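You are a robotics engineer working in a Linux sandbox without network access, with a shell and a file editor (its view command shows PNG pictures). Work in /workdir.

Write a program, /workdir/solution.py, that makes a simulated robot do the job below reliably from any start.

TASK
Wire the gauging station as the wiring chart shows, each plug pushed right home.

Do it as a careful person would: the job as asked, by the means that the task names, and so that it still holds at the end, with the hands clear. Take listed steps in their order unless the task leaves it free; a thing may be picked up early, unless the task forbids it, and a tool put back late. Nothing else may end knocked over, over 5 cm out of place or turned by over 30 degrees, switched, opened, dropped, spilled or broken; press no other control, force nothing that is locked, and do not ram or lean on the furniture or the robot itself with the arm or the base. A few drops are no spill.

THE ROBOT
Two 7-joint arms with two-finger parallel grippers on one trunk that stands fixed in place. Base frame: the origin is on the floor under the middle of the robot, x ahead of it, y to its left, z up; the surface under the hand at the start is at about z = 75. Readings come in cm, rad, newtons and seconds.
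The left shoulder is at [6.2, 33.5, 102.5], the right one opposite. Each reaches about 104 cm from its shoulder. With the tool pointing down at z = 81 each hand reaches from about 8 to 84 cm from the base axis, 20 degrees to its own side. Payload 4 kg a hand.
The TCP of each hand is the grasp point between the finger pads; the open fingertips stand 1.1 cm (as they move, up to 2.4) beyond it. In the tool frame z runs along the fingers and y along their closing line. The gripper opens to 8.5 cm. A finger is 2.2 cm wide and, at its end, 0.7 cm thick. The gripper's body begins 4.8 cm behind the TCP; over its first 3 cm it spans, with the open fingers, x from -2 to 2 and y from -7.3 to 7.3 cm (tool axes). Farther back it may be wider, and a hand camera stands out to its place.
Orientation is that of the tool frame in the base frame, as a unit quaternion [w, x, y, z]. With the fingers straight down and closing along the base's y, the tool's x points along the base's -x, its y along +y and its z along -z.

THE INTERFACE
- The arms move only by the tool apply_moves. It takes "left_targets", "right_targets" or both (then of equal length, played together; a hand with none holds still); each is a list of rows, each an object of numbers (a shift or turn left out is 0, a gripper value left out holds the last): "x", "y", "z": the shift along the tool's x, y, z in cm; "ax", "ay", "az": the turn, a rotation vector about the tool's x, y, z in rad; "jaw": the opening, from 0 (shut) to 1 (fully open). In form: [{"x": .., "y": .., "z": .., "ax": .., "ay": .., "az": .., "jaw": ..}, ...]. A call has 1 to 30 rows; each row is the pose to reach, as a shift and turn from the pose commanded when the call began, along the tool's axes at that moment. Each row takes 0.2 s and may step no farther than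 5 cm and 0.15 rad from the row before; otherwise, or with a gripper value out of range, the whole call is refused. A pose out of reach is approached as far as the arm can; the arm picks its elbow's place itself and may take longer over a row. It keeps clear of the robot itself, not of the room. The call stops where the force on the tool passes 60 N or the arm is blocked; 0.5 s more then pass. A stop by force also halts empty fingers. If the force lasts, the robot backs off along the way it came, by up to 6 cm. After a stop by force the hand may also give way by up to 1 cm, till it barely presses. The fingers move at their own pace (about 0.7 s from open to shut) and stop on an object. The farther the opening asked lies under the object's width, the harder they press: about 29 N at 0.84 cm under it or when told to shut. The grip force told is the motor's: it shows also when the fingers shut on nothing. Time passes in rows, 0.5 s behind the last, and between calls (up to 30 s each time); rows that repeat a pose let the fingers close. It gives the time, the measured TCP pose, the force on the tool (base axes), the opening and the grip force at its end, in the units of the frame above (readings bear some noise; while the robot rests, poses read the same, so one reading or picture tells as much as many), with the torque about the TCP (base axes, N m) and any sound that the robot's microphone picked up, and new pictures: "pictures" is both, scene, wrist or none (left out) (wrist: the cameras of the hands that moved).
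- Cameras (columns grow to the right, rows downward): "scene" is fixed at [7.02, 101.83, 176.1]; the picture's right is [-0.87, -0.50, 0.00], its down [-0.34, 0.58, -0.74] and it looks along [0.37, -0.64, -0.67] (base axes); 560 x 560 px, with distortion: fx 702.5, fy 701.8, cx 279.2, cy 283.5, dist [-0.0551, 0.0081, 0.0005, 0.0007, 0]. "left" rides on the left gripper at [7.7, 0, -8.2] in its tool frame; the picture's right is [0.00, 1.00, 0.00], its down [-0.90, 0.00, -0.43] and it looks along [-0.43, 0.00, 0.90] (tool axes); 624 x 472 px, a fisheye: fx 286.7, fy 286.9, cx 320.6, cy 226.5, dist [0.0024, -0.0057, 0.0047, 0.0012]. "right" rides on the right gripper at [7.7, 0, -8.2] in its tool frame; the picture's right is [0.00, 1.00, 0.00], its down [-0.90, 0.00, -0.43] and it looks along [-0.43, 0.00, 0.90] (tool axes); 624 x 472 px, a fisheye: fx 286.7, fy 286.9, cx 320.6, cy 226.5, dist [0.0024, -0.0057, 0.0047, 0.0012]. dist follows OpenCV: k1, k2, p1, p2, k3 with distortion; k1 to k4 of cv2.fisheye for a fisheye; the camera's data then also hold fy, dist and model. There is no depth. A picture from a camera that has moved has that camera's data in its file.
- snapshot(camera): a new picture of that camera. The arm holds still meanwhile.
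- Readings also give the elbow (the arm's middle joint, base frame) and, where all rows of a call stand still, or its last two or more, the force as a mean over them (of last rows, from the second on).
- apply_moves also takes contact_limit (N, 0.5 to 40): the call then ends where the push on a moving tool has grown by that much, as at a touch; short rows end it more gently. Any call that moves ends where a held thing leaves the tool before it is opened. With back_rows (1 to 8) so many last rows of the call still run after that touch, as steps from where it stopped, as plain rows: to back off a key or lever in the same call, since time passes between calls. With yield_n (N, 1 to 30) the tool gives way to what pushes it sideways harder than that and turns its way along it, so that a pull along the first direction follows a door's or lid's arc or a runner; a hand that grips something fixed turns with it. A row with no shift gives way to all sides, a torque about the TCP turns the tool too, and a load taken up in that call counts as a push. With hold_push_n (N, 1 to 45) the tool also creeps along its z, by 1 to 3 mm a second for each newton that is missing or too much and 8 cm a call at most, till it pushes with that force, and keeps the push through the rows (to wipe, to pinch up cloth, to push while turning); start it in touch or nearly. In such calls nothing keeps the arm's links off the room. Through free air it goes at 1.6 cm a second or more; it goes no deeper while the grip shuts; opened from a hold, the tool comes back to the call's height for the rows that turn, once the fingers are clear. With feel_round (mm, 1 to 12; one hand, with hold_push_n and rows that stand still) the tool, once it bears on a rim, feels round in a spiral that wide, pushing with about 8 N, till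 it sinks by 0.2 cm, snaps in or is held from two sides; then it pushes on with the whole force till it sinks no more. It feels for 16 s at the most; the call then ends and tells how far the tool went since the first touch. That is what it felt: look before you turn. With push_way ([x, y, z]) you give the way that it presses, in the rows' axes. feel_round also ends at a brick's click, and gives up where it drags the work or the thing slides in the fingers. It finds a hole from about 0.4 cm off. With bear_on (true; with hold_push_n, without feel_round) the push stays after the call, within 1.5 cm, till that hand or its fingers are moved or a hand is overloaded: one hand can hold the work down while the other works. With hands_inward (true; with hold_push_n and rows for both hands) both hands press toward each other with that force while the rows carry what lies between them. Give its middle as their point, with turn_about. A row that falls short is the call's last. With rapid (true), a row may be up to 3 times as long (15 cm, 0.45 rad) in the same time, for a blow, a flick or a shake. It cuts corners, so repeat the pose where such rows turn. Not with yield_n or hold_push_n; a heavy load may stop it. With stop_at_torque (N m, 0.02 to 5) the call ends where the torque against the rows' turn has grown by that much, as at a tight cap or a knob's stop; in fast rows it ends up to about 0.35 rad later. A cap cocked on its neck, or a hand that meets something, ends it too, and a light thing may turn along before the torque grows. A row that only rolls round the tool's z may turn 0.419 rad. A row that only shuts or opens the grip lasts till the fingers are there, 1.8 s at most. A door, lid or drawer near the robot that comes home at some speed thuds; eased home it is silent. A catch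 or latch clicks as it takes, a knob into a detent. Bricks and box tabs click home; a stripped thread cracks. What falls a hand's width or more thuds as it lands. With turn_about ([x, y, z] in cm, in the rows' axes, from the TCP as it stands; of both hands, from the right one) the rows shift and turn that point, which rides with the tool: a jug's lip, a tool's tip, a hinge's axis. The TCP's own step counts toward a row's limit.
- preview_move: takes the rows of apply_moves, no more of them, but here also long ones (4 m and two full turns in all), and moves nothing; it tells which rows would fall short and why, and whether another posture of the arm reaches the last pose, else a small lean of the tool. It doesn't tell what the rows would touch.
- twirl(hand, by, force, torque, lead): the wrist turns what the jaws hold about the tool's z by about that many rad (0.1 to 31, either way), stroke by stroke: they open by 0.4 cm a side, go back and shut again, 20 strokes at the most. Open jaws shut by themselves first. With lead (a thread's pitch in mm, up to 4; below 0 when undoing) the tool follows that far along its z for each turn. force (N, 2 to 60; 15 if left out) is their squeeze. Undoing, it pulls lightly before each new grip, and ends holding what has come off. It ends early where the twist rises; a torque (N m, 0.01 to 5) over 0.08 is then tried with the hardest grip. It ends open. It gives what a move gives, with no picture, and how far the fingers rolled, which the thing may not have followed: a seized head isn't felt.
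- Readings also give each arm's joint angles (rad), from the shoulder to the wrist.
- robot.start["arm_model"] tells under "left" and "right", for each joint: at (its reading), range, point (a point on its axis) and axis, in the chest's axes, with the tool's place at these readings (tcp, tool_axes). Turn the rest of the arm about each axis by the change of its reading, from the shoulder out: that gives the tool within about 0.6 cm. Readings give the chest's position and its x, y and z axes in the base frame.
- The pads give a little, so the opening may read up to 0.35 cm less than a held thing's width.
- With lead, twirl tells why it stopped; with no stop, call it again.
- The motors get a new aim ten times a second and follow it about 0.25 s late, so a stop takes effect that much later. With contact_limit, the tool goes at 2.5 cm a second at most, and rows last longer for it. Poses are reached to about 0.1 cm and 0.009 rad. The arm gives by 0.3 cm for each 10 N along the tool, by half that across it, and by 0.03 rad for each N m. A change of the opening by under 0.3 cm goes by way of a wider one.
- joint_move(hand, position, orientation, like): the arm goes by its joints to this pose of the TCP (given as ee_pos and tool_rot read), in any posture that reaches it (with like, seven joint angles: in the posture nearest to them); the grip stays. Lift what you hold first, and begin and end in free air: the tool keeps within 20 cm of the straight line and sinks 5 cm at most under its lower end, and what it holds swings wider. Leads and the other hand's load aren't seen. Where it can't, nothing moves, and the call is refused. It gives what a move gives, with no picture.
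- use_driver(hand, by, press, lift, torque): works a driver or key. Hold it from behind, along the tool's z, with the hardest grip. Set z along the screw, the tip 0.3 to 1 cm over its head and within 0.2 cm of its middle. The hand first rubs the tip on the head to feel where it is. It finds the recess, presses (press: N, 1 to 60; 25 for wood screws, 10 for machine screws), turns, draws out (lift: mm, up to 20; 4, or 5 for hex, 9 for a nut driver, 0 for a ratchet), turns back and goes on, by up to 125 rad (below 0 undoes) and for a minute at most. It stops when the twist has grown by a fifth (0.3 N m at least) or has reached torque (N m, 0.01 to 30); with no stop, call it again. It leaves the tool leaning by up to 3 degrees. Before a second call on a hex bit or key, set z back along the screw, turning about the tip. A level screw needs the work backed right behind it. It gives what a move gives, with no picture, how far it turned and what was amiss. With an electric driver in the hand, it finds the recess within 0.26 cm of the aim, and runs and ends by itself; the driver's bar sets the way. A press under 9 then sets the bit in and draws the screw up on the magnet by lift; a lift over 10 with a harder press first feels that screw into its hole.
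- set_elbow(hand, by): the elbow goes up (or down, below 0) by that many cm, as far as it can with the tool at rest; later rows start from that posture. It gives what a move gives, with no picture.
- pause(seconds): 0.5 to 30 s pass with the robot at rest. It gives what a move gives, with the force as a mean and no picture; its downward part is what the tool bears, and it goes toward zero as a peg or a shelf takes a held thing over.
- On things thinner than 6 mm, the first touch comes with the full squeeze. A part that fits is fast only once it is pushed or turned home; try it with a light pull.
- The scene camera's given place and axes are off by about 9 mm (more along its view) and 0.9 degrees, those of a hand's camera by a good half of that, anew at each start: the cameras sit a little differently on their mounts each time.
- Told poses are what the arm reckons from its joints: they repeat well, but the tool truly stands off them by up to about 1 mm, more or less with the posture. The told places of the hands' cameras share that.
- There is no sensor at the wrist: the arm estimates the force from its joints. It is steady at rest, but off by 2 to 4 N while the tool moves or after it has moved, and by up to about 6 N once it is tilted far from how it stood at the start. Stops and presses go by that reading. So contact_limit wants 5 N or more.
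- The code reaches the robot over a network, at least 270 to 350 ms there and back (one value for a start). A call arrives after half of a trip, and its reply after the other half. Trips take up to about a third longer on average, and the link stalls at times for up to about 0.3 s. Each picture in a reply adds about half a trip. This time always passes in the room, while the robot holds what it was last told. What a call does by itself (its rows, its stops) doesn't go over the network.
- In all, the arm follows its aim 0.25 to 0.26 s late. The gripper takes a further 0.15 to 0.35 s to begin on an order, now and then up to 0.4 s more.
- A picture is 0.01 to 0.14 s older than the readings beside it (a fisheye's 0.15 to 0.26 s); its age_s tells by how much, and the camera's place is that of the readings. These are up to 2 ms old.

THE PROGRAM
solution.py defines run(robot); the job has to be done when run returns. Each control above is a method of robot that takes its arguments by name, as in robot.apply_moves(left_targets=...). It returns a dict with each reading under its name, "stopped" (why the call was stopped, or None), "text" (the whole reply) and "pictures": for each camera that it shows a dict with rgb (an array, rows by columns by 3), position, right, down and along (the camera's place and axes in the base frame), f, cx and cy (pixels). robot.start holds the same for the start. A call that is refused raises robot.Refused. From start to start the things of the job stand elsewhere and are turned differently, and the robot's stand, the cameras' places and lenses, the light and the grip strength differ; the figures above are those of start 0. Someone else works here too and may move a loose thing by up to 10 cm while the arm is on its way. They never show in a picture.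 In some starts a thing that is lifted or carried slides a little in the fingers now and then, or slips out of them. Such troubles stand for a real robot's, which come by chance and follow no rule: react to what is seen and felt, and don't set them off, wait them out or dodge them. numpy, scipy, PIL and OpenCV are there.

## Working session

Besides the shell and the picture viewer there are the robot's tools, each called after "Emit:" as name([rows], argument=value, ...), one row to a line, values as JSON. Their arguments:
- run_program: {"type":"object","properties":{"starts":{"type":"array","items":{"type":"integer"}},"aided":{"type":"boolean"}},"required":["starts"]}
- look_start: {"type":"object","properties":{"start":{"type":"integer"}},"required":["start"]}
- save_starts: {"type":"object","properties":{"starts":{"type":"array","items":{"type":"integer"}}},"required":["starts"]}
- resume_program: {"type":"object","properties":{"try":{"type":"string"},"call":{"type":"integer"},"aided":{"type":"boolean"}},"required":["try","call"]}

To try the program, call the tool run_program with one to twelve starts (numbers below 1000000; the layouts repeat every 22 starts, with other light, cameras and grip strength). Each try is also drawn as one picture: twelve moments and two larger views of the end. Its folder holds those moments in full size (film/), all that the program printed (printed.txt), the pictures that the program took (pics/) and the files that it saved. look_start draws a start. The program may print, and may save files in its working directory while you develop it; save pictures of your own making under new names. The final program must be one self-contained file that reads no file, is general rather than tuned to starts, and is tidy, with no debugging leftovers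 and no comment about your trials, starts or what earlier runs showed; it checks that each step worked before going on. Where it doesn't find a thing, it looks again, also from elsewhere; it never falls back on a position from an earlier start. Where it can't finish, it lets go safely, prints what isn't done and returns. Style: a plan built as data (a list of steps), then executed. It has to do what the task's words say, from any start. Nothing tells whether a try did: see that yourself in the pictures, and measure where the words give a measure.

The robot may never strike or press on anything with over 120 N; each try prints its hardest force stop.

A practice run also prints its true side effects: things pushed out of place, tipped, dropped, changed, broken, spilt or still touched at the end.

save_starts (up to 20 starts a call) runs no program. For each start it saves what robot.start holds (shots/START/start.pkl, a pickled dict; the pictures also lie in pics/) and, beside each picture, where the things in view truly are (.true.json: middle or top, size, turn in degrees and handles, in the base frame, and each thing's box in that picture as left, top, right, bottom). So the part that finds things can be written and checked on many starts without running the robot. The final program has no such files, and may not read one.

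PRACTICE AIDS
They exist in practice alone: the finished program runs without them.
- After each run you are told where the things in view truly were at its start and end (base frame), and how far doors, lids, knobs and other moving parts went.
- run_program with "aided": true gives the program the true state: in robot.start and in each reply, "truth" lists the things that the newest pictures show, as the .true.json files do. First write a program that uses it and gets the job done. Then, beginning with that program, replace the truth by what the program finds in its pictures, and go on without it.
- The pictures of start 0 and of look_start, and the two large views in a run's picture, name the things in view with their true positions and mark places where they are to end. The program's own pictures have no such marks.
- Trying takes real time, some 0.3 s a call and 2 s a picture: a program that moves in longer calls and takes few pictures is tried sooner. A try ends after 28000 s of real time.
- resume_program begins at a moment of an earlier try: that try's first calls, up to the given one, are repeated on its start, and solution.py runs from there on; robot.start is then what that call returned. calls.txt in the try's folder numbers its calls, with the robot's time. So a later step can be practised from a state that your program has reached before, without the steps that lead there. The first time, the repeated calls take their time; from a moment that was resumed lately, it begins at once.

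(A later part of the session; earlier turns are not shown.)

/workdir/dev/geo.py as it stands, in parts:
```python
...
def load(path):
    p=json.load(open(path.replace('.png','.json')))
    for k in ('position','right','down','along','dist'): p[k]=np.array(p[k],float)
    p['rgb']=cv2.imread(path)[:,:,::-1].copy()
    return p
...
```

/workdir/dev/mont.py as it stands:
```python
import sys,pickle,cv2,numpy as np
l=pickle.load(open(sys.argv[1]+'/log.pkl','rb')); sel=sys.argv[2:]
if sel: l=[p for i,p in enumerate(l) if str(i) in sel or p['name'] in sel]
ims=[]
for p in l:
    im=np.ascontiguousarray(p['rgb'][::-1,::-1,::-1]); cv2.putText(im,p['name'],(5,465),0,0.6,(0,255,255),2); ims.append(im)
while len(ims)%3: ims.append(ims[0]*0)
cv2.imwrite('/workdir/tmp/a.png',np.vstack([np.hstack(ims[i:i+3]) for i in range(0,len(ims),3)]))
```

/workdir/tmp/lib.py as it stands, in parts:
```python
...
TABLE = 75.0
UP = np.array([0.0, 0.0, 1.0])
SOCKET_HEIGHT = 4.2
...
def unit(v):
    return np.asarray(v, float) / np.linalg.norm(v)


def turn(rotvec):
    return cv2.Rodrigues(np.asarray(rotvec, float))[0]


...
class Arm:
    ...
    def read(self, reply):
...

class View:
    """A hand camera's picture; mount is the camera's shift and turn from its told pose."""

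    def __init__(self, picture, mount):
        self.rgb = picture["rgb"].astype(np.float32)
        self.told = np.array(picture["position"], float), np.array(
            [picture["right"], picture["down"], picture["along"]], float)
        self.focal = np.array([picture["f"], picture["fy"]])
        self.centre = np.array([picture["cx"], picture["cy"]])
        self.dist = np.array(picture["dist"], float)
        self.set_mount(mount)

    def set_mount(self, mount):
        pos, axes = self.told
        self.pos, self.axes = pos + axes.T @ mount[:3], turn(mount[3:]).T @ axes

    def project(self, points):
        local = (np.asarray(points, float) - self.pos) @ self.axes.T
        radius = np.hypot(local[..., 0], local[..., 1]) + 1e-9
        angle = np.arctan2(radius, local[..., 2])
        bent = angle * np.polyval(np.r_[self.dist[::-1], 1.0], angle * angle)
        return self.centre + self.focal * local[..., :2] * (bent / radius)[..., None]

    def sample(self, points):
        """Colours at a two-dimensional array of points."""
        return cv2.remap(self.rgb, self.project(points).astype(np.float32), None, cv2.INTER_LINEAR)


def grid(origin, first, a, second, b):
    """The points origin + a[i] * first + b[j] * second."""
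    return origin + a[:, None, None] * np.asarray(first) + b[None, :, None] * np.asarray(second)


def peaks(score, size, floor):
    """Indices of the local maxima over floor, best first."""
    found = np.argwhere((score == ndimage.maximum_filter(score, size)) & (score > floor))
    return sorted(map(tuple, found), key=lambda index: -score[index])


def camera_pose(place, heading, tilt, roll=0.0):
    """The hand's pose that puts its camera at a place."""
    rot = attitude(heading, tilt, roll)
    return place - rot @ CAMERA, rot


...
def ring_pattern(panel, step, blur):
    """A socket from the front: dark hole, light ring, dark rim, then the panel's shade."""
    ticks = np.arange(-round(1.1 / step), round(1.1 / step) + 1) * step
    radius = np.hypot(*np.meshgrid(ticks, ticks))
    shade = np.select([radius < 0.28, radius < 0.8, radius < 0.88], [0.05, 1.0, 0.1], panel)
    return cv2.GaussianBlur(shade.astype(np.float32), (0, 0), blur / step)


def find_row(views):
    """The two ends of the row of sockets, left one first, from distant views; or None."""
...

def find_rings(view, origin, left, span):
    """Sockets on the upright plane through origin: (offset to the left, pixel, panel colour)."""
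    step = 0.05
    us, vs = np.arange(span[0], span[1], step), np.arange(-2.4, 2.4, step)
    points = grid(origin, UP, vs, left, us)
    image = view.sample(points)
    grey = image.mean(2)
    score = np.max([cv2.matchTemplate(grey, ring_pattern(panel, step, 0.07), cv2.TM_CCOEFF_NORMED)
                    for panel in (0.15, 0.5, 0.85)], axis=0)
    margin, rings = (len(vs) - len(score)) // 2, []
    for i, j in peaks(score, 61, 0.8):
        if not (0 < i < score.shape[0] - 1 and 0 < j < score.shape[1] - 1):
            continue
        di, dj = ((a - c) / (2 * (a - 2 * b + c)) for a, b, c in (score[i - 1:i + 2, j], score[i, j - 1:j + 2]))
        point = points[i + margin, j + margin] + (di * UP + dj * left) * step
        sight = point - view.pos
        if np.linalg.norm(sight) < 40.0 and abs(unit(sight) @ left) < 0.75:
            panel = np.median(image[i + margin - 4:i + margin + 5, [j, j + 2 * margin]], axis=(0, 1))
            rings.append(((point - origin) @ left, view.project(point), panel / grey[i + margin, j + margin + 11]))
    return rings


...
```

```bash
cd /workdir && python dev/mont.py runs/009_start3 0 1 14 15 16 2 3 5 9 && cat runs/009_start3/printed.txt | head -60; cat runs/009_start3/trace.txt
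```

```text
[array([71.69, 43.9 , 79.2 ]), array([ 70.29, -21.6 ,  79.2 ])]
1 5.8 joint left [ 69.55  33.32 123.99] F [0.2 2.6 1.4] w 8.53 lean 0.23 ey 39 q5-7 [ 0.27  0.5  -2.41] turn_wrist_over>to_joints 
2 15.6 joint left [ 69.49  33.42 123.91] F [1.3 1.5 1.1] w 8.53 lean 0.28 ey 41 q5-7 [-2.77 -0.5  -0.02] turn_wrist_over>to_joints 
3 18.7 apply left [ 45.11  26.97 106.89] F [0.7 0.8 0.4] w 8.53 lean -0.03 ey 33 q5-7 [-3.08 -0.95 -0.2 ] travel 
4 pic 0 left 
5 23.3 joint right [ 68.13 -12.58 123.41] F [-0.3 -0.2  0.4] w 8.53 lean 0.24 ey -25 q5-7 [-0.29  0.49  2.37] turn_wrist_over>to_joints 
6 33.2 joint right [ 68.16 -12.61 123.42] F [0.7 0.3 0.1] w 8.53 lean 0.28 ey -24 q5-7 [ 2.77 -0.5   0.02] turn_wrist_over>to_joints 
7 35.7 apply right [ 45.05 -21.99 106.93] F [ 0.9 -1.2  0.5] w 8.53 lean 0.57 ey -18 q5-7 [ 2.72 -1.06  0.19] travel 
8 pic 1 right 
## [array([71.69, 43.9 , 79.2 ]), array([ 70.29, -21.6 ,  79.2 ])]
9 39.5 apply right [ 34.01 -27.97 109.97] F [ 0.  -1.3  0.3] w 8.53 lean 0.58 ey -18 q5-7 [ 2.84 -1.45  0.34] go_home>travel 
10 41.8 apply left [66.07 37.38 93.45] F [0.6 1.6 0.7] w 8.53 lean 0.52 ey 47 q5-7 [-2.51 -0.88 -0.36] travel 
11 pic 2 left 
12 44.2 apply left [64.51 36.33 91.55] F [ 1.   1.2 -0.3] w 8.53 lean 0.86 ey 60 q5-7 [-2.44 -0.64  0.34] travel 
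13 pic 3 left 
14 48.7 apply left [64.09 18.95 91.52] F [1.6 1.1 1.5] w 8.53 lean 0.04 ey 22 q5-7 [-2.37 -0.82 -1.63] travel 
15 pic 4 left 
16 51.8 apply left [59.9  14.7  89.51] F [1.1 2.  0.7] w 8.53 lean -0.04 ey 22 q5-7 [-1.03 -0.33 -2.52] travel 
17 pic 5 left 
18 56.1 apply left [63.62 22.64 92.77] F [0.  1.2 0.3] w 8.53 lean 0.08 ey 25 q5-7 [-2.26 -0.81 -0.94] travel 
19 pic 6 left 
20 58.9 apply left [63.83 29.41 92.79] F [ 1.   1.7 -0.1] w 8.53 lean 0.65 ey 53 q5-7 [-2.7  -0.46 -0.33] travel 
21 pic 7 left 
22 62.0 apply left [ 36.05  44.03 109.92] F [-0.5  0.7 -0.6] w 8.53 lean 0.61 ey 48 q5-7 [-2.75 -1.43 -0.11] go_home>travel 
23 64.9 apply right [ 64.67 -14.9   93.27] F [-0.5 -0.8 -0.3] w 8.53 lean 0.82 ey -8 q5-7 [ 2.29 -1.05  0.25] travel 
24 pic 8 right 
25 67.6 apply right [63.55 -2.84 91.44] F [ 1.2 -1.5  1.4] w 8.53 lean 1.29 ey 4 q5-7 [ 2.36 -1.22 -0.84] travel 
26 pic 9 right 
27 71.1 apply right [63.42 -7.2  91.5 ] F [ 0.2 -0.7  0.5] w 8.53 lean 0.32 ey -17 q5-7 [ 2.12 -0.56  1.11] travel 
28 pic 10 right 
29 73.8 apply right [59.65  8.07 89.46] F [ 0.8 -0.3 -0.9] w 8.53 lean 1.26 ey 7 q5-7 [ 1.99 -0.7  -0.11] travel 
30 pic 11 right 
31 76.1 apply right [63.08  3.04 92.68] F [-0.2 -1.4  0.4] w 8.53 lean 0.84 ey -3 q5-7 [ 1.74 -0.89  0.32] travel 
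32 pic 12 right 
33 78.9 apply right [62.74 -9.82 92.67] F [ 0.9  0.3 -0.2] w 8.53 lean 1.25 ey 4 q5-7 [ 2.36 -1.07  0.07] travel 
34 pic 13 right 
35 82.3 apply right [ 34.   -28.02 109.97] F [ 0.3 -1.   0.1] w 8.53 lean 0.75 ey -14 q5-7 [ 2.75 -1.51  0.47] go_home>travel 
36 86.3 apply left [ 70.24  15.97 118.88] F [1.6 0.6 1.2] w 8.53 lean 0.43 ey 37 q5-7 [-1.98 -0.78 -1.11] travel 
37 pic 14 left 
38 90.0 apply left [ 52.77  35.29 101.38] F [0.6 0.1 0.5] w 8.53 lean 0.66 ey 49 q5-7 [-2.57 -1.34 -0.42] travel 
39 pic 15 left 
40 92.7 apply right [ 51.57 -14.6  101.3 ] F [-0.4 -0.9  1.1] w 8.53 lean 0.90 ey -8 q5-7 [ 2.41 -1.5   0.21] travel 
41 pic 16 right 
```

View /workdir/tmp/a.png

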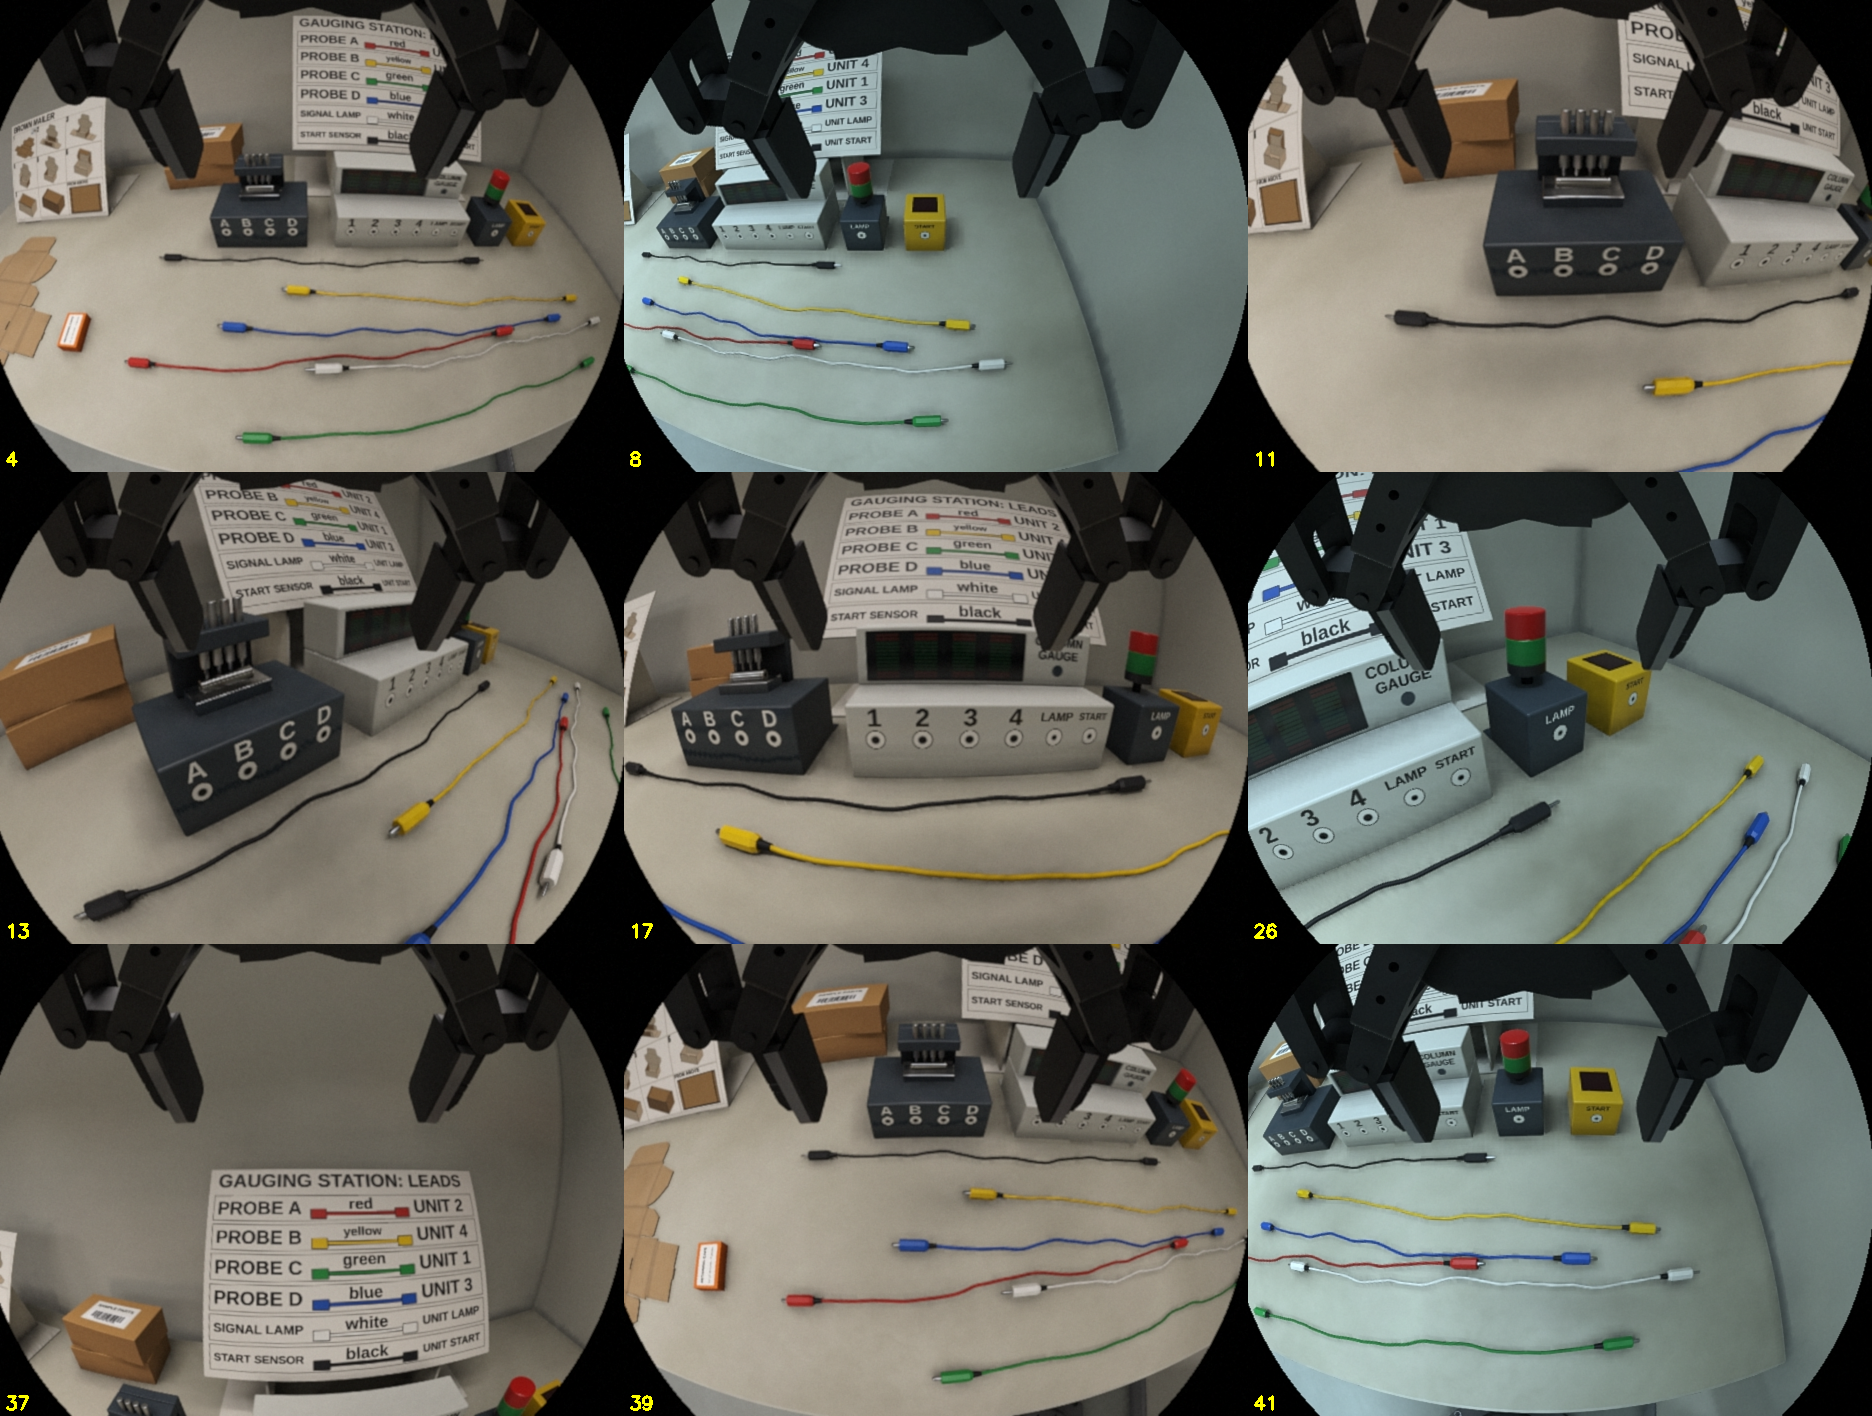

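```bash
cd /workdir && cat > tmp/t1.py <<'EOF'
import sys,pickle,time
exec(open('tmp/lib.py').read())
np.set_printoptions(precision=2,suppress=True,linewidth=200)
for st in (3,7,9,18):
    L=pickle.load(open(f'runs/009_start{st}/log.pkl','rb'))
    V=[View(p,np.zeros(6)) for p in L]
    t=time.time()
    ends=find_row(V[:2]); left=unit(ends[0]-ends[1]); n=np.linalg.norm(ends[0]-ends[1])
    print(st,ends,time.time()-t)
    for i in range(2,14):
        r=find_rings(V[i],ends[0],left,(-n-10,10))
        print(i,L[i]['hand'],np.array(sorted([-a[0] for a in r])))
    print(time.time()-t)
EOF
cat src/[a-d]_*.py > tmp/lib.py; python tmp/t1.py; python - <<'EOF'
import json,glob
print(open(glob.glob('/workdir/shots/3/pics/*scene.true.json')[0]).read()[:3000])
EOF
```

```text
3 [array([71.69, 43.9 , 79.2 ]), array([ 70.29, -21.6 ,  79.2 ])] 1.6146020889282227
2 left [ 3.76  7.7  11.58 15.4 ]
3 left [ 3.58  7.54 11.45 15.3 ]
4 left [ 7.21 11.29 15.3  25.41 29.44 33.43 37.36 41.23]
5 left [ 2.63  6.73 10.78 14.8  24.98 29.07 33.12 37.14 41.11 45.06 54.72]
6 left [ 3.4   7.45 11.46 15.41 25.42 29.43 33.39 37.32 41.17 45.01]
7 left [ 3.1   7.11 11.09 15.   24.92 28.89 32.8 ]
8 right [40.59 44.61 54.48 65.07]
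9 right [21.84 21.84 21.86 22.66 22.66 23.16 23.26 28.45 32.39 36.29 40.16 43.99 53.41 63.53]
10 right [40.68 44.77 54.78 65.54]
11 right [10.32 14.25 24.28 28.32 32.34 36.33 40.29 44.22 53.91 64.41]
12 right [14.01 28.29 32.36 36.39 40.38 44.33 54.06 64.54]
13 right [28.46 32.52 36.56 40.56 44.54 54.35 64.92]
1.936858892440796
7 [array([68.24, 36.3 , 79.2 ]), array([ 66.04, -26.7 ,  79.2 ])] 1.3747234344482422
2 left [-0.04  4.05  8.06 11.99 21.76]
3 left [ 0.86  4.89  8.84 12.72]
4 left [ 5.79 10.13 20.94 25.19 29.36 33.43 37.42 41.33]
5 left [ 2.96  7.14 11.25 21.58 25.69 29.74 33.72 37.64 41.51 50.91]
6 left [-0.45  3.71  7.8  11.83 21.95 25.98 29.95 33.87 37.72 41.52]
7 left [-0.75  3.43  7.53 11.55 21.55 25.48 29.34 33.13 36.83]
8 right [37.44 41.69 52.03 62.84]
9 right [29.69 33.9  38.04 42.1  51.92 62.25]
10 right [37.43 41.72 52.06 62.92]
11 right [ 6.63 10.84 21.49 25.73 29.93 34.06 38.15 42.18 52.02 62.5 ]
12 right [29.58 33.81 37.98 42.07 52.05 62.63]
13 right [37.7  41.89 52.05 62.77]
1.6963984966278076
9 [array([59.94, 25.3 , 79.2 ]), array([ 60.49, -37.3 ,  79.2 ])] 1.377084732055664
2 left [ 1.03  4.58  8.15 11.72 21.06 24.91 28.78 32.68]
3 left [ 0.5   4.05  7.63 11.22 20.62 24.52]
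4 left [ 7.13 10.49 13.86 22.66 26.28 29.95 33.64 37.36 41.1 ]
5 left [ 2.66  6.14  9.63 13.14 22.26 26.01 29.78 33.57 37.38 41.21 50.85]
6 left [ 1.47  5.02  8.59 12.15 21.39 25.18 28.99 32.79 36.6  40.43 50.01]
7 left [ 1.97  5.47  9.   12.56 21.86 25.71 29.6  33.53 37.47]
8 right [37.74 41.7  51.58 62.46]
9 right [28.96 32.93 36.89 40.86 50.81 61.78]
10 right [34.7  38.57 42.46 52.16 62.86]
11 right [ 8.16 11.93 21.64 25.61 29.59 33.56 37.54 41.51 51.45 62.42]
12 right [22.   25.94 29.87 33.82 37.76 41.71 51.59 62.48]
13 right [25.37 29.36 33.35 37.33 41.32 51.31 62.3 ]
1.623551845550537
18 [array([72.27, 20.9 , 79.2 ]), array([ 71.85, -41.6 ,  79.2 ])] 1.3662207126617432
2 left [ 0.31  4.16  8.   11.79 21.48 25.39]
3 left [ 0.81  4.67  8.5  12.31]
4 left [ 6.91 10.9  21.09 25.2  29.29 33.36 37.39 41.4 ]
5 left [-0.2   3.74  7.66 11.57 21.53 25.57 29.58 33.57 37.53 41.48 51.24]
6 left [ 0.05  3.96  7.85 11.71 21.61 25.61 29.59 33.56 37.5  41.43]
7 left [ 0.14  4.06  7.96 11.82 21.68 25.65 29.59 33.51 37.39]
8 right [34.04 38.04 42.01 51.94 62.82]
9 right [18.65 25.91 29.98 34.03 38.07 42.1  52.11]
10 right [33.53 37.56 41.6  51.64 62.64]
11 right [ 7.97 11.84 21.79 25.83 29.87 33.9  37.91 41.92 51.89]
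12 right [25.85 29.88 33.92 37.94 41.96 52.01 63.09]
13 right [25.72 29.76 33.8  37.82 41.85 51.87 62.84]
1.6198070049285889
{"time_s": 0.0, "things": [{"name": "green lead", "centre": [40.9, 5.0, 75.2], "corners": [[39.9, 29.9, 75.7], [42.0, -20.0, 75.7], [42.0, -20.0, 75.7], [39.9, 29.9, 75.7]], "top_z": 75.7, "box": [311, 232, 380, 401]}, {"name": "green plug", "centre": [39.8, 32.4, 75.7], "size": [1.4, 1.4, 5.4], "yaw": -37.0, "tilt": 90, "foot_top_z": [75.0, 76.4], "box": [301, 401, 313, 425]}, {"name": "green plug", "centre": [42.1, -22.5, 75.7], "size": [1.4, 1.4, 5.4], "yaw": -64.0, "tilt": 90, "foot_top_z": [75.0, 76.4], "box": [378, 218, 387, 233]}, {"name": "white lead", "centre": [49.3, -3.6, 75.2], "corners": [[49.0, 21.4, 75.7], [49.6, -28.6, 75.7], [49.6, -28.6, 75.7], [49.0, 21.4, 75.7]], "top_z": 75.7, "box": [282, 202, 359, 352]}, {"name": "white plug", "centre": [49.0, 24.1, 75.7], "size": [1.4, 1.4, 5.8], "yaw": -108.0, "tilt": 90, "foot_top_z": [75.0, 76.4], "box": [270, 352, 283, 374]}, {"name": "white plug", "centre": [49.6, -31.3, 75.7], "size": [1.4, 1.4, 5.8], "yaw": -42.0, "tilt": 90, "foot_top_z": [75.0, 76.4], "box": [357, 189, 366, 203]}, {"name": "red lead", "centre": [50.1, 22.7, 75.2], "corners": [[48.2, 47.7, 75.7], [51.8, -2.2, 75.7], [51.8, -2.2, 75.7], [48.2, 47.7, 75.7]], "top_z": 75.7, "box": [227, 270, 312, 466]}, {"name": "red plug", "centre": [48.0, 50.1, 75.7], "size": [1.4, 1.4, 5.4], "yaw": -31.0, "tilt": 90, "foot_top_z": [75.0, 76.4], "box": [214, 465, 229, 494]}, {"name": "red plug", "centre": [51.9, -4.7, 75.7], "size": [1.4, 1.4, 5.4], "yaw": -16.0, "tilt": 90, "foot_top_z": [75.0, 76.4], "box": [310, 254, 320, 270]}, {"name": "blue lead", "centre": [53.8, 9.3, 75.2], "corners": [[52.6, -15.7, 75.7], [52.6, -15.7, 75.7],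 [55.0, 34.3, 75.7], [55.0, 34.3, 75.7]], "top_z": 75.7, "box": [225, 231, 329, 393]}, {"name": "blue plug", "centre": [55.1, 36.8, 75.7], "size": [1.4, 1.4, 5.4], "yaw": -105.0, "tilt": 90, "foot_top_z": [75.0, 76.4], "box": [210, 392, 227, 416]}, {"name": "blue plug", "centre": [52.5, -18.1, 75.7], "size": [1.4, 1.4, 5.4], "yaw": -74.0, "tilt": 90, "foot_top_z": [75.0, 76.4], "box": [327, 218, 338, 232]}, {"name": "black lead", "centre": [68.0, 23.0, 75.2], "corners": [[67.4, -2.0, 75.7], [67.4, -2.0, 75.7], [68.5, 48.0, 75.7], [68.5, 48.0, 75.7]], "top_z": 75.7, "box": [120, 297, 214, 428]}, {"name": "black plug", "centre": [68.5, 50.7, 75.7], "size": [1.4, 1.4, 5.8], "yaw": -63.0, "tilt": 90, "foot_top_z": [75.0, 76.4], "box": [102, 426, 123, 455]}, {"name": "black plug", "centre": [67.3, -4.7, 75.7], "size": [1.4, 1.4, 5.8], "yaw": -101.0, "tilt": 90, "foot_top_z": [75.0, 76.4]}, {"name": "yellow lead", "centre": [58.9, 0.5, 75.2], "corners": [[56.3, -24.4, 75.7], [56.3, -24.4, 75.7], [61.5, 25.4, 75.7], [61.5, 25.4, 75.7]], "top_z": 75.7, "box": [214, 205, 326, 347]}]}<string>:314: RuntimeWarning: invalid value encountered in scalar divide
<string>:319: RuntimeWarning: invalid value encountered in divide
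```

```bash
cd /workdir && python - <<'EOF'
import pickle,numpy as np
np.set_printoptions(precision=2,suppress=True,linewidth=200)
s=pickle.load(open('shots/3/start.pkl','rb'))
for h in ('left','right'):
    m=s['arm_model'][h]
    for k in m: print(h,k,np.array(m[k]).tolist())
print(s['text'][:1500])
for i in range(22):
    s=pickle.load(open(f'shots/{i}/start.pkl','rb')); print(i,s['chest position'],s['left_ee_pos'],s['right_ee_pos'],s['left_joint angles'][6],s['right_joint angles'][6])
EOF
grep -v pic runs/009_start9/trace.txt | cut -c1-260 | tail -16
```

```text
left at [0.38502, 0.5154, 1.10671, 1.32785, -0.45553, 1.56434, -2.47366]
left range [[-3.05433, 3.05433], [-2.19911, 2.19911], [-3.05433, 3.05433], [0.03491, 2.53073], [-3.05433, 3.05433], [-2.04204, 2.04204], [-3.05433, 3.05433]]
left point [[6.0, 33.0, -12.84], [6.2, 33.5, 0.0], [16.05, 30.19, 18.31], [26.01, 25.85, 36.33], [42.75, 38.28, 35.95], [51.09, 44.81, 35.9], [51.12, 44.82, 19.15]]
left axis [[0.0, 0.0, -1.0], [0.3756, 0.9268, 0.0], [0.4568, -0.1851, 0.8701], [-0.553, 0.7071, 0.4407], [0.7863, 0.6179, -0.0049], [-0.6179, 0.7863, 0.0008], [0.0008, 0.0017, -1.0]]
left slides [False, False, False, False, False, False, False]
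left tcp [51.13, 44.85, 4.95]
left tool_axes [[-1.0, 0.0019, -0.0008], [0.0019, 1.0, 0.0017], [0.0008, 0.0017, -1.0]]
right at [0.69412, 0.23597, -0.02426, 1.309, 0.00559, 1.59593, 2.42356]
right range [[-3.05433, 3.05433], [-2.19911, 2.19911], [-3.05433, 3.05433], [0.03491, 2.53073], [-3.05433, 3.05433], [-2.04204, 2.04204], [-3.05433, 3.05433]]
right point [[6.0, -33.0, -12.84], [6.34, -33.41, 0.0], [10.53, -30.76, 20.45], [13.89, -27.13, 40.91], [29.17, -12.95, 41.45], [37.14, -5.97, 41.73], [37.14, -5.95, 24.98]]
right axis [[0.0, 0.0, 1.0], [-0.6397, 0.7686, 0.0], [-0.1797, -0.1496, -0.9723], [-0.6576, 0.7533, 0.0057], [-0.7532, -0.6573, -0.0258], [-0.6575, 0.7534, 0.0001], [-0.0005, -0.0005, 1.0]]
right slides [False, False, False, False, False, False, False]
right tcp [37.14, -5.94, 10.78]
right tool_axes [[-1.0, 0.0005, -0.0005], [0.0005, 1.0, 0.0005], [0.0005, 0.0005, -1.0]]
t: 0.0
left_ee_pos: [51.11, 44.85, 107.42]
left_tool_rot: [0.0, 0.001, 1.0, 0.001]
left_wrist_force: [0.0, 0.0, 0.0]
left_moment: [0.0, 0.0, 0.0]
left_gripper_width: 8.53
left_grasp_force: 0.2
left_joint angles: [0.386, 0.515, 1.107, 1.328, -0.456, 1.564, -2.473]
left_elbow: [26.0, 25.8, 138.8]
right_ee_pos: [37.14, -5.94, 113.26]
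right_tool_rot: [0.0, 0.0, 1.0, 0.0]
right_wrist_force: [0.0, 0.0, 0.0]
right_moment: [0.0, 0.0, 0.0]
right_gripper_width: 8.53
right_grasp_force: 0.0
right_joint angles: [0.695, 0.236, -0.024, 1.309, 0.005, 1.595, 2.424]
right_elbow: [13.9, -27.11, 143.4]
chest position: [0.01, 0.01, 102.49]
chest axes: [[1.0, 0.0, 0.0], [0.0, 1.0, 0.0], [0.0, 0.0, 1.0]]
0 [0.01, 0.01, 102.48] [50.35, 37.39, 109.33] [37.17, -5.76, 115.27] -2.759 2.433
1 [0.0, 0.01, 102.49] [39.21, 24.07, 113.92] [44.59, -11.5, 111.05] 2.812 2.51
2 [-0.01, -0.02, 102.48] [43.58, 14.64, 111.5] [33.9, -16.32, 117.22] 2.56 2.597
3 [0.01, 0.01, 102.49] [51.11, 44.85, 107.42] [37.14, -5.94, 113.26] -2.473 2.424
4 [0.01, -0.01, 102.48] [42.95, 16.51, 108.55] [39.76, -23.1, 110.25] 2.496 2.519
5 [-0.0, -0.01, 102.49] [41.3, 20.15, 107.66] [41.97, -18.81, 111.09] 2.648 2.48
6 [-0.0, 0.01, 102.47] [36.89, 27.46, 117.13] [45.38, -7.46, 107.58] 2.967 2.468
7 [-0.02, -0.0, 102.48] [37.8, 26.31, 113.89] [45.23, -8.02, 112.46] 2.332 2.48
8 [0.0, 0.01, 102.48] [43.3, 15.46, 110.09] [39.17, -24.1, 113.94] 2.573 2.396
9 [0.01, 0.0, 102.47] [41.91, 18.87, 110.23] [43.41, -15.08, 110.42] 2.62 2.536
10 [-0.0, 0.0, 102.5] [42.95, 16.31, 106.97] [42.47, -17.48, 106.99] 2.581 2.569
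11 [-0.0, 0.0, 102.49] [40.77, 21.29, 109.0] [42.73, -16.89, 113.29] 2.302 2.531
12 [0.0, 0.01, 102.48] [46.59, 41.91, 108.52] [36.65, -8.55, 116.71] -2.819 2.466
13 [-0.0, 0.01, 102.5] [42.24, 18.18, 108.18] [48.38, -24.76, 106.52] 2.517 2.515
14 [-0.0, 0.01, 102.48] [43.12, 15.95, 114.45] [42.95, -16.4, 113.29] 2.55 2.58
15 [-0.0, -0.01, 102.49] [40.95, 20.82, 111.26] [45.06, -9.16, 110.74] 2.728 2.484
16 [-0.01, 0.0, 102.5] [38.11, 25.79, 113.39] [44.66, -11.06, 107.09] 2.342 2.492
17 [0.02, -0.02, 102.48] [46.47, 28.22, 108.78] [43.65, -14.46, 110.49] 2.571 2.534
18 [0.01, 0.0, 102.46] [43.47, 14.99, 114.36] [40.35, -22.09, 110.24] 2.59 2.32
19 [0.01, -0.01, 102.47] [46.81, 27.56, 106.64] [45.01, -9.24, 111.53] 2.382 2.508
20 [-0.0, 0.01, 102.47] [46.71, 27.83, 108.81] [43.53, -14.86, 106.48] 2.934 2.508
21 [0.0, -0.01, 102.49] [42.33, 17.92, 114.52] [42.78, -16.75, 114.93] 2.639 2.609
16 48.1 apply left [48.88 -3.   89.53] F [-2.8  0.3  2.1] w 8.51 lean 0.02 ey 13 q5-7 [-1.81 -0.66 -2.15] travel 
18 50.4 apply left [52.28  4.78 92.62] F [-1.5 -1.4  1.1] w 8.51 lean 0.21 ey 17 q5-7 [-2.27 -1.18 -1.28] travel 
20 53.1 apply left [52.28 11.16 92.73] F [-0.4  0.   0.4] w 8.51 lean 0.29 ey 37 q5-7 [-2.53 -0.16 -1.04] travel 
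22 56.5 apply left [ 36.04  44.03 109.98] F [-0.3 -1.   0.3] w 8.51 lean 0.77 ey 52 q5-7 [-2.66 -1.49 -0.24] go_home>travel 
23 58.9 apply right [ 54.7  -31.07  93.27] F [-1.1  0.7  0.3] w 8.51 lean 0.57 ey -17 q5-7 [ 2.35 -0.82  0.69] travel 
25 61.4 apply right [ 53.17 -19.41  91.54] F [-3.3  0.3 -0.5] w 8.51 lean 1.11 ey 2 q5-7 [ 2.31 -0.81 -0.34] travel 
27 65.2 apply right [ 53.21 -24.03  91.5 ] F [-0.5 -0.2 -1.3] w 8.51 lean 0.13 ey -30 q5-7 [ 1.98 -0.53  1.71] travel 
29 68.6 apply right [48.96 -9.23 89.43] F [-1.8 -0.9 -0.9] w 8.51 lean 0.55 ey -7 q5-7 [ 0.23 -0.09  2.12] travel 
31 71.7 apply right [ 52.5  -13.98  92.62] F [-1.7  0.4 -1.2] w 8.51 lean -0.32 ey -39 q5-7 [0.48 0.15 2.31] travel 
33 74.7 apply right [ 52.68 -26.36  92.64] F [-2.5  1.8 -0.6] w 8.51 lean -0.12 ey -29 q5-7 [1.04 0.78 1.95] travel 
35 77.4 apply right [ 33.97 -27.97 109.96] F [-1.1  0.2 -0.6] w 8.51 lean 0.08 ey -33 q5-7 [-0.02  1.36  3.01] go_home>travel 
36 81.8 apply left [ 59.31  -2.58 118.67] F [-1.9 -0.1  0.3] w 8.51 lean -0.45 ey 14 q5-7 [-2.78 -0.73 -0.91] travel 
38 85.5 apply left [ 43.22  13.81 103.58] F [ 0.5 -0.1 -0.5] w 8.51 lean -0.05 ey 27 q5-7 [-3.06 -1.11 -0.51] travel ['left hand out of reach, approached as far as the arm can: row 8 (row 8: joint 3, 5 at its end (1 is at the shoulder); short by 3.8 cm and 0.1
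39 92.5 joint left [ 41.13  16.05 101.39] F [-0.5 -1.  -0.1] w 8.51 lean 0.31 ey 36 q5-7 [-2.85 -1.19 -0.76] travel>to_joints 
41 95.6 apply right [ 36.84 -30.11 106.94] F [-3.2  1.3 -1.7] w 8.51 lean 0.79 ey -26 q5-7 [0.09 0.24 2.77] travel ['right hand out of reach, approached as far as the arm can: row 7 (row 7: joint 4 at its end (1 is at the shoulder); short by 0.3 cm and 0.052 r
42 104.7 joint right [ 41.56 -33.89 101.39] F [-1.   1.7  0.7] w 8.51 lean 0.28 ey -26 q5-7 [ 2.91 -1.16  0.32] travel>to_joints 
```

```bash
cd /workdir && python - <<'EOF'
s=open('src/d_station.py').read()
a=s.index('def find_rings'); 
s=s[:a]+'''def find_rings(view, ends):
    """The sockets that a close view shows in the row between ends: (pixel, the panel's colour)."""
    step, left = 0.05, unit(ends[0] - ends[1])
    us, vs = np.arange(-15.0, np.linalg.norm(ends[0] - ends[1]) + 15.0, step), np.arange(-3.0, 3.0, step)
    points = grid(ends[1], UP, vs, left, us)
    image = view.sample(points)
    grey = image.mean(2)
    score = np.max([cv2.matchTemplate(grey, ring_pattern(panel, step, 0.07), cv2.TM_CCOEFF_NORMED)
                    for panel in (0.15, 0.5, 0.85)], axis=0)
    margin, rings = (len(vs) - len(score)) // 2, []
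    for i, j in peaks(score, 61, 0.8):
        if not (0 < i < score.shape[0] - 1 and 0 < j < score.shape[1] - 1):
            continue
        point = points[i + margin, j + margin]
        if np.linalg.norm(point - view.pos) > 36.0 or abs(unit(point - view.pos) @ left) > 0.75:
            continue
        if grey[i:i + 2 * margin, j:j + 2 * margin].min() > 0:
            point = point + (vertex(score[i - 1:i + 2, j]) * UP + vertex(score[i, j - 1:j + 2]) * left) * step
            rings.append(view.project(point))
    return rings


def adjust(sightings, guesses, mounts):
    """Fits the sockets' places and the cameras' mounts to (view, socket number, pixel) sightings."""
    views = {view for view, _, _ in sightings}

    def misfit(x):
        for mount, values in zip(mounts, x[:12].reshape(2, 6)):
            mount[:] = values
        places, errors = x[12:].reshape(-1, 3), []
        for view in views:
            numbers, pixels = zip(*[(k, pixel) for seen, k, pixel in sightings if seen is view])
            errors.append((view.project(places[list(numbers)]) - pixels).ravel())
        priors = [x[:12] / np.tile(np.repeat([1.0, 0.02], 3), 2), (places[:, :2] - guesses[:, :2]).ravel() / 5.0,
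                  (places[:, 2] - TABLE - SOCKET_HEIGHT) / ZS]
        return np.concatenate(errors + priors)

    fit = optimize.least_squares(misfit, np.r_[np.ravel(mounts), guesses.ravel()], loss="soft_l1", x_scale="jac")
    misfit(fit.x)
    return fit.x[12:].reshape(-1, 3)


def measure_sockets(views, ends, mounts):
    """All sockets that the close views agree on, from left to right. Corrects the mounts on the way."""
    places, sightings = np.zeros((0, 3)), []
    for view in views:
        for pixel in find_rings(view, ends):
            point = view.locate(pixel, TABLE + SOCKET_HEIGHT)
            gaps = np.linalg.norm((places - point) * [0.4, 1.0, 0.0], axis=1)
            if not (gaps < 1.8).any():
                places, gaps = np.vstack([places, point]), np.r_[gaps, 0.0]
            sightings.append((view, gaps.argmin(), pixel))
        if sightings:
            places = adjust(sightings, places, mounts)
    good = [k for view, k, pixel in sightings if np.linalg.norm(view.project(places[k]) - pixel) < 2.5]
    global DBG; DBG=sightings,places
    return sorted((place for k, place in enumerate(places) if good.count(k) >= 3), key=lambda p: -p[1])


'''
open('src/d_station.py','w').write(s)
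s=open('src/c_view.py').read()
a=s.index('class View'); b=s.index('def grid')
s=s[:a]+'''class View:
    """A hand camera's picture; mount is the camera's shift and turn from its told pose."""

    def __init__(self, picture, mount):
        self.rgb, self.mount = picture["rgb"].astype(np.float32), mount
        self.told_pos = np.array(picture["position"], float)
        self.told_axes = np.array([picture["right"], picture["down"], picture["along"]], float)
        self.focal = np.array([picture["f"], picture["fy"]])
        self.centre = np.array([picture["cx"], picture["cy"]])
        self.lens = np.r_[picture["dist"][::-1], 1.0]

    @property
    def pos(self):
        return self.told_pos + self.told_axes.T @ self.mount[:3]

    @property
    def axes(self):
        return turn(self.mount[3:]).T @ self.told_axes

    def project(self, points):
        local = (np.asarray(points, float) - self.pos) @ self.axes.T
        radius = np.hypot(local[..., 0], local[..., 1]) + 1e-9
        angle = np.arctan2(radius, local[..., 2])
        bent = angle * np.polyval(self.lens, angle * angle)
        return self.centre + self.focal * local[..., :2] * (bent / radius)[..., None]

    def locate(self, pixel, height):
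        """The point at a given height that a pixel shows."""
        flat = (pixel - self.centre) / self.focal
        angle = bent = np.linalg.norm(flat) + 1e-9
        for _ in range(5):
            angle = bent / np.polyval(self.lens, angle * angle)
        ray = np.r_[flat / bent * np.sin(angle), np.cos(angle)] @ self.axes
        return self.pos + ray * (height - self.pos[2]) / ray[2]

    def sample(self, points):
        """Colours at a two-dimensional array of points."""
        return cv2.remap(self.rgb, self.project(points).astype(np.float32), None, cv2.INTER_LINEAR)


'''+s[b:]
s=s.replace('''def camera_pose''','''def vertex(values):
    """Where the parabola through three neighbouring values peaks, in steps from the middle one."""
    before, middle, after = values
    return (before - after) / (2 * (before - 2 * middle + after) - 1e-9)


def camera_pose''')
open('src/c_view.py','w').write(s)
EOF
cat > tmp/t1.py <<'EOF'
import sys,pickle,time
exec(open('tmp/lib.py').read())
np.set_printoptions(precision=2,suppress=True,linewidth=200)
for ZS in (5,0.2):
  for st in (3,7,9,18):
    L=pickle.load(open(f'runs/009_start{st}/log.pkl','rb'))
    M={'left':np.zeros(6),'right':np.zeros(6)}
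    V=[View(p,M[p['hand']]) for p in L]
    t=time.time()
    ends=find_row(V[:2])
    S=np.array(measure_sockets([V[i] for i in (5,2,6,7,3,4,11,8,12,13,9,10)],ends,list(M.values())))
    print(st,time.time()-t,len(S),len(DBG[1])); print(S.T); print(S[0,1]-S[:,1]); print({h:np.r_[m[:3],np.degrees(m[3:])] for h,m in M.items()})
    print('rms/view',np.array([np.sqrt(np.mean([np.sum((v.project(DBG[1][k])-p)**2) for w,k,p in DBG[0] if w is v])) for v in V[2:14]]))
EOF
cat src/[a-d]_*.py > tmp/lib.py; python tmp/t1.py
```

```text
3 3.7018980979919434 12 14
[[ 71.5   71.49  71.51  71.49  71.44  71.43  71.43  71.45  71.45  71.46  71.49  71.53]
 [ 40.18  36.37  32.56  28.76  18.96  14.97  10.98   6.98   2.99  -1.   -10.98 -21.98]
 [ 79.02  79.04  79.04  79.05  79.04  79.05  79.04  79.03  79.02  79.02  79.01  78.99]]
[ 0.    3.81  7.62 11.42 21.22 25.21 29.2  33.2  37.19 41.18 51.16 62.15]
{'left': array([ 0.23, -0.29,  0.98,  0.1 , -0.22,  0.22]), 'right': array([-0.63,  0.34,  0.34, -0.2 ,  0.19, -0.21])}
rms/view [0.42 0.38 0.2  0.37 0.21 6.35 0.16 0.19 0.34 8.12 0.34 0.26]
7 2.758225202560425 10 15
[[ 66.41  66.46  66.5   66.46  66.5   66.46  66.44  66.43  66.52  66.56]
 [ 27.81  23.98  14.13  10.11   6.08   2.09  -1.89  -5.87 -15.83 -26.81]
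 [ 78.9   78.96  79.    79.02  79.06  79.08  79.12  79.14  79.08  79.07]]
[ 0.    3.83 13.68 17.7  21.73 25.72 29.7  33.69 43.64 54.62]
{'left': array([-0.35, -1.  , -0.21,  0.19, -0.42, -0.56]), 'right': array([-0.19,  0.25,  0.04,  0.25,  0.11, -0.09])}
rms/view [0.39  nan 0.67 0.48 0.46 1.65 0.34 0.39 0.59 0.56 0.23 0.54]
9 3.937246799468994 9 15
[[ 61.38  61.32  61.23  61.16  61.38  61.45  61.41  61.42  61.39]
 [ 13.71   3.92  -0.14  -4.1   -7.97 -11.94 -15.98 -25.99 -37.  ]
 [ 79.05  78.94  78.99  79.03  78.85  78.79  78.8   78.81  78.82]]
[ 0.    9.79 13.85 17.81 21.68 25.66 29.69 39.71 50.71]
{'left': array([ 2.03,  1.29,  0.81,  0.73, -3.66,  0.19]), 'right': array([ 0.3 ,  0.02,  1.08, -0.13, -0.21,  0.46])}
rms/view [ 2.15  7.83  3.06  4.82 11.72 11.24  0.49  0.2   0.32  0.97  0.31  0.32]
18 2.9769937992095947 12 13
[[ 71.53  71.53  71.53  71.54  71.5   71.51  71.47  71.46  71.49  71.52  71.61  71.72]
 [ 20.19  16.4   12.61   8.78  -0.95  -4.95  -8.95 -12.93 -16.93 -20.94 -30.94 -41.98]
 [ 79.03  79.02  79.01  79.1   79.03  79.02  79.03  79.05  79.01  78.99  78.92  78.78]]
[ 0.    3.79  7.58 11.4  21.14 25.14 29.14 33.12 37.12 41.13 51.13 62.17]
{'left': array([-0.11, -0.05, -0.36,  0.55, -0.43,  0.32]), 'right': array([-0.07, -0.23, -0.22,  0.28,  0.32, -0.61])}
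rms/view [5.66 0.97 0.63 0.58 4.95 5.35 0.62 0.55 0.43 5.54 0.67 1.05]
3 2.7305850982666016 12 12
[[ 71.5   71.5   71.52  71.49  71.45  71.43  71.43  71.45  71.45  71.46  71.48  71.49]
 [ 40.16  36.35  32.54  28.76  18.95  14.96  10.97   6.97   2.99  -1.01 -10.97 -21.94]
 [ 79.1   79.11  79.11  79.1   79.1   79.11  79.11  79.1   79.09  79.1   79.1   79.11]]
[ 0.    3.8   7.61 11.4  21.21 25.19 29.19 33.18 37.17 41.16 51.13 62.09]
{'left': array([ 0.22, -0.21,  0.97,  0.14, -0.24,  0.22]), 'right': array([-0.61,  0.41,  0.31, -0.17,  0.16, -0.23])}
rms/view [0.54 0.44 0.15 0.35 0.18 0.46 0.33 0.22 0.38 8.08 0.49 0.34]
7 2.9890432357788086 10 14
[[ 66.39  66.46  66.49  66.46  66.51  66.5   66.45  66.46  66.52  66.58]
 [ 27.86  24.07  14.18  10.14   6.12   2.11  -1.86  -5.84 -15.79 -26.75]
 [ 79.13  79.12  79.11  79.16  79.14  79.17  79.22  79.22  79.2   79.15]]
[ 0.    3.79 13.68 17.72 21.74 25.75 29.72 33.7  43.65 54.62]
{'left': array([-0.4 , -0.72, -0.27,  0.63, -0.18, -0.35]), 'right': array([-0.2 ,  0.35,  0.02,  0.3 ,  0.2 , -0.07])}
rms/view [0.65  nan 0.43 0.3  5.36 2.69 0.5  0.28 0.44 0.6  0.4  0.73]
9 2.7754907608032227 13 14
[[ 61.49  61.48  61.38  61.38  61.46  61.38  61.44  61.43  61.42  61.42  61.42  61.42  61.37]
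 [ 21.32  17.52  13.77  13.61   3.94   3.9   -0.05  -4.04  -8.03 -12.02 -16.01 -25.98 -36.92]
 [ 79.1   79.12  79.2   79.08  79.08  79.06  79.03  79.04  79.03  79.03  79.02  79.04  79.09]]
[ 0.    3.8   7.55  7.71 17.38 17.42 21.37 25.36 29.35 33.34 37.33 47.3  58.24]
{'left': array([ 0.34,  0.87, -0.55, -0.82,  0.32,  0.39]), 'right': array([ 0.34,  0.27,  1.07,  0.05, -0.3 ,  0.41])}
rms/view [ 0.58  0.28  0.6  11.12  8.08  0.25  0.65  0.28  0.25  0.53  0.23  0.22]
18 3.233422040939331 12 13
[[ 71.53  71.52  71.53  71.53  71.52  71.51  71.48  71.5   71.54  71.54  71.6   71.62]
 [ 20.19  16.4   12.61   8.82  -0.95  -4.94  -8.95 -12.95 -16.95 -20.95 -30.93 -41.88]
 [ 79.16  79.14  79.11  79.15  79.1   79.1   79.13  79.11  79.07  79.07  79.02  78.98]]
[ 0.    3.78  7.57 11.37 21.14 25.13 29.14 33.14 37.14 41.14 51.12 62.07]
{'left': array([-0.13,  0.14, -0.39,  0.85, -0.38,  0.37]), 'right': array([ 0.01, -0.19, -0.21,  0.21,  0.16, -0.62])}
rms/view [5.82 0.79 1.71 2.22 4.97 0.46 0.76 0.5  0.26 3.5  0.78 0.92]
numpy/_core/fromnumeric.py:3860: RuntimeWarning: Mean of empty slice.
  return _methods._mean(a, axis=axis, dtype=dtype,
numpy/_core/_methods.py:144: RuntimeWarning: invalid value encountered in scalar divide
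  ret = ret.dtype.type(ret / rcount)
```

```bash
cd /workdir && cat > tmp/t2.py <<'EOF'
import sys,pickle,time
exec(open('tmp/lib.py').read())
ims=[]
for st,idx in ((3,(7,11,9)),(18,(2,6,11)),(7,(3,2,7))):
    L=pickle.load(open(f'runs/009_start{st}/log.pkl','rb'))
    V=[View(p,np.zeros(6)) for p in L]
    ends=find_row(V[:2]); row=[]
    for i in idx:
        im=L[i]['rgb'][:,:,::-1].copy()
        for p in find_rings(V[i],ends): cv2.circle(im,tuple(int(round(a)) for a in p),12,(0,0,255),1)
        row.append(im[::-1,::-1])
    ims.append(np.hstack(row))
cv2.imwrite('tmp/a.png',np.vstack(ims))
EOF
python tmp/t2.py
```

```text
(no output)
```

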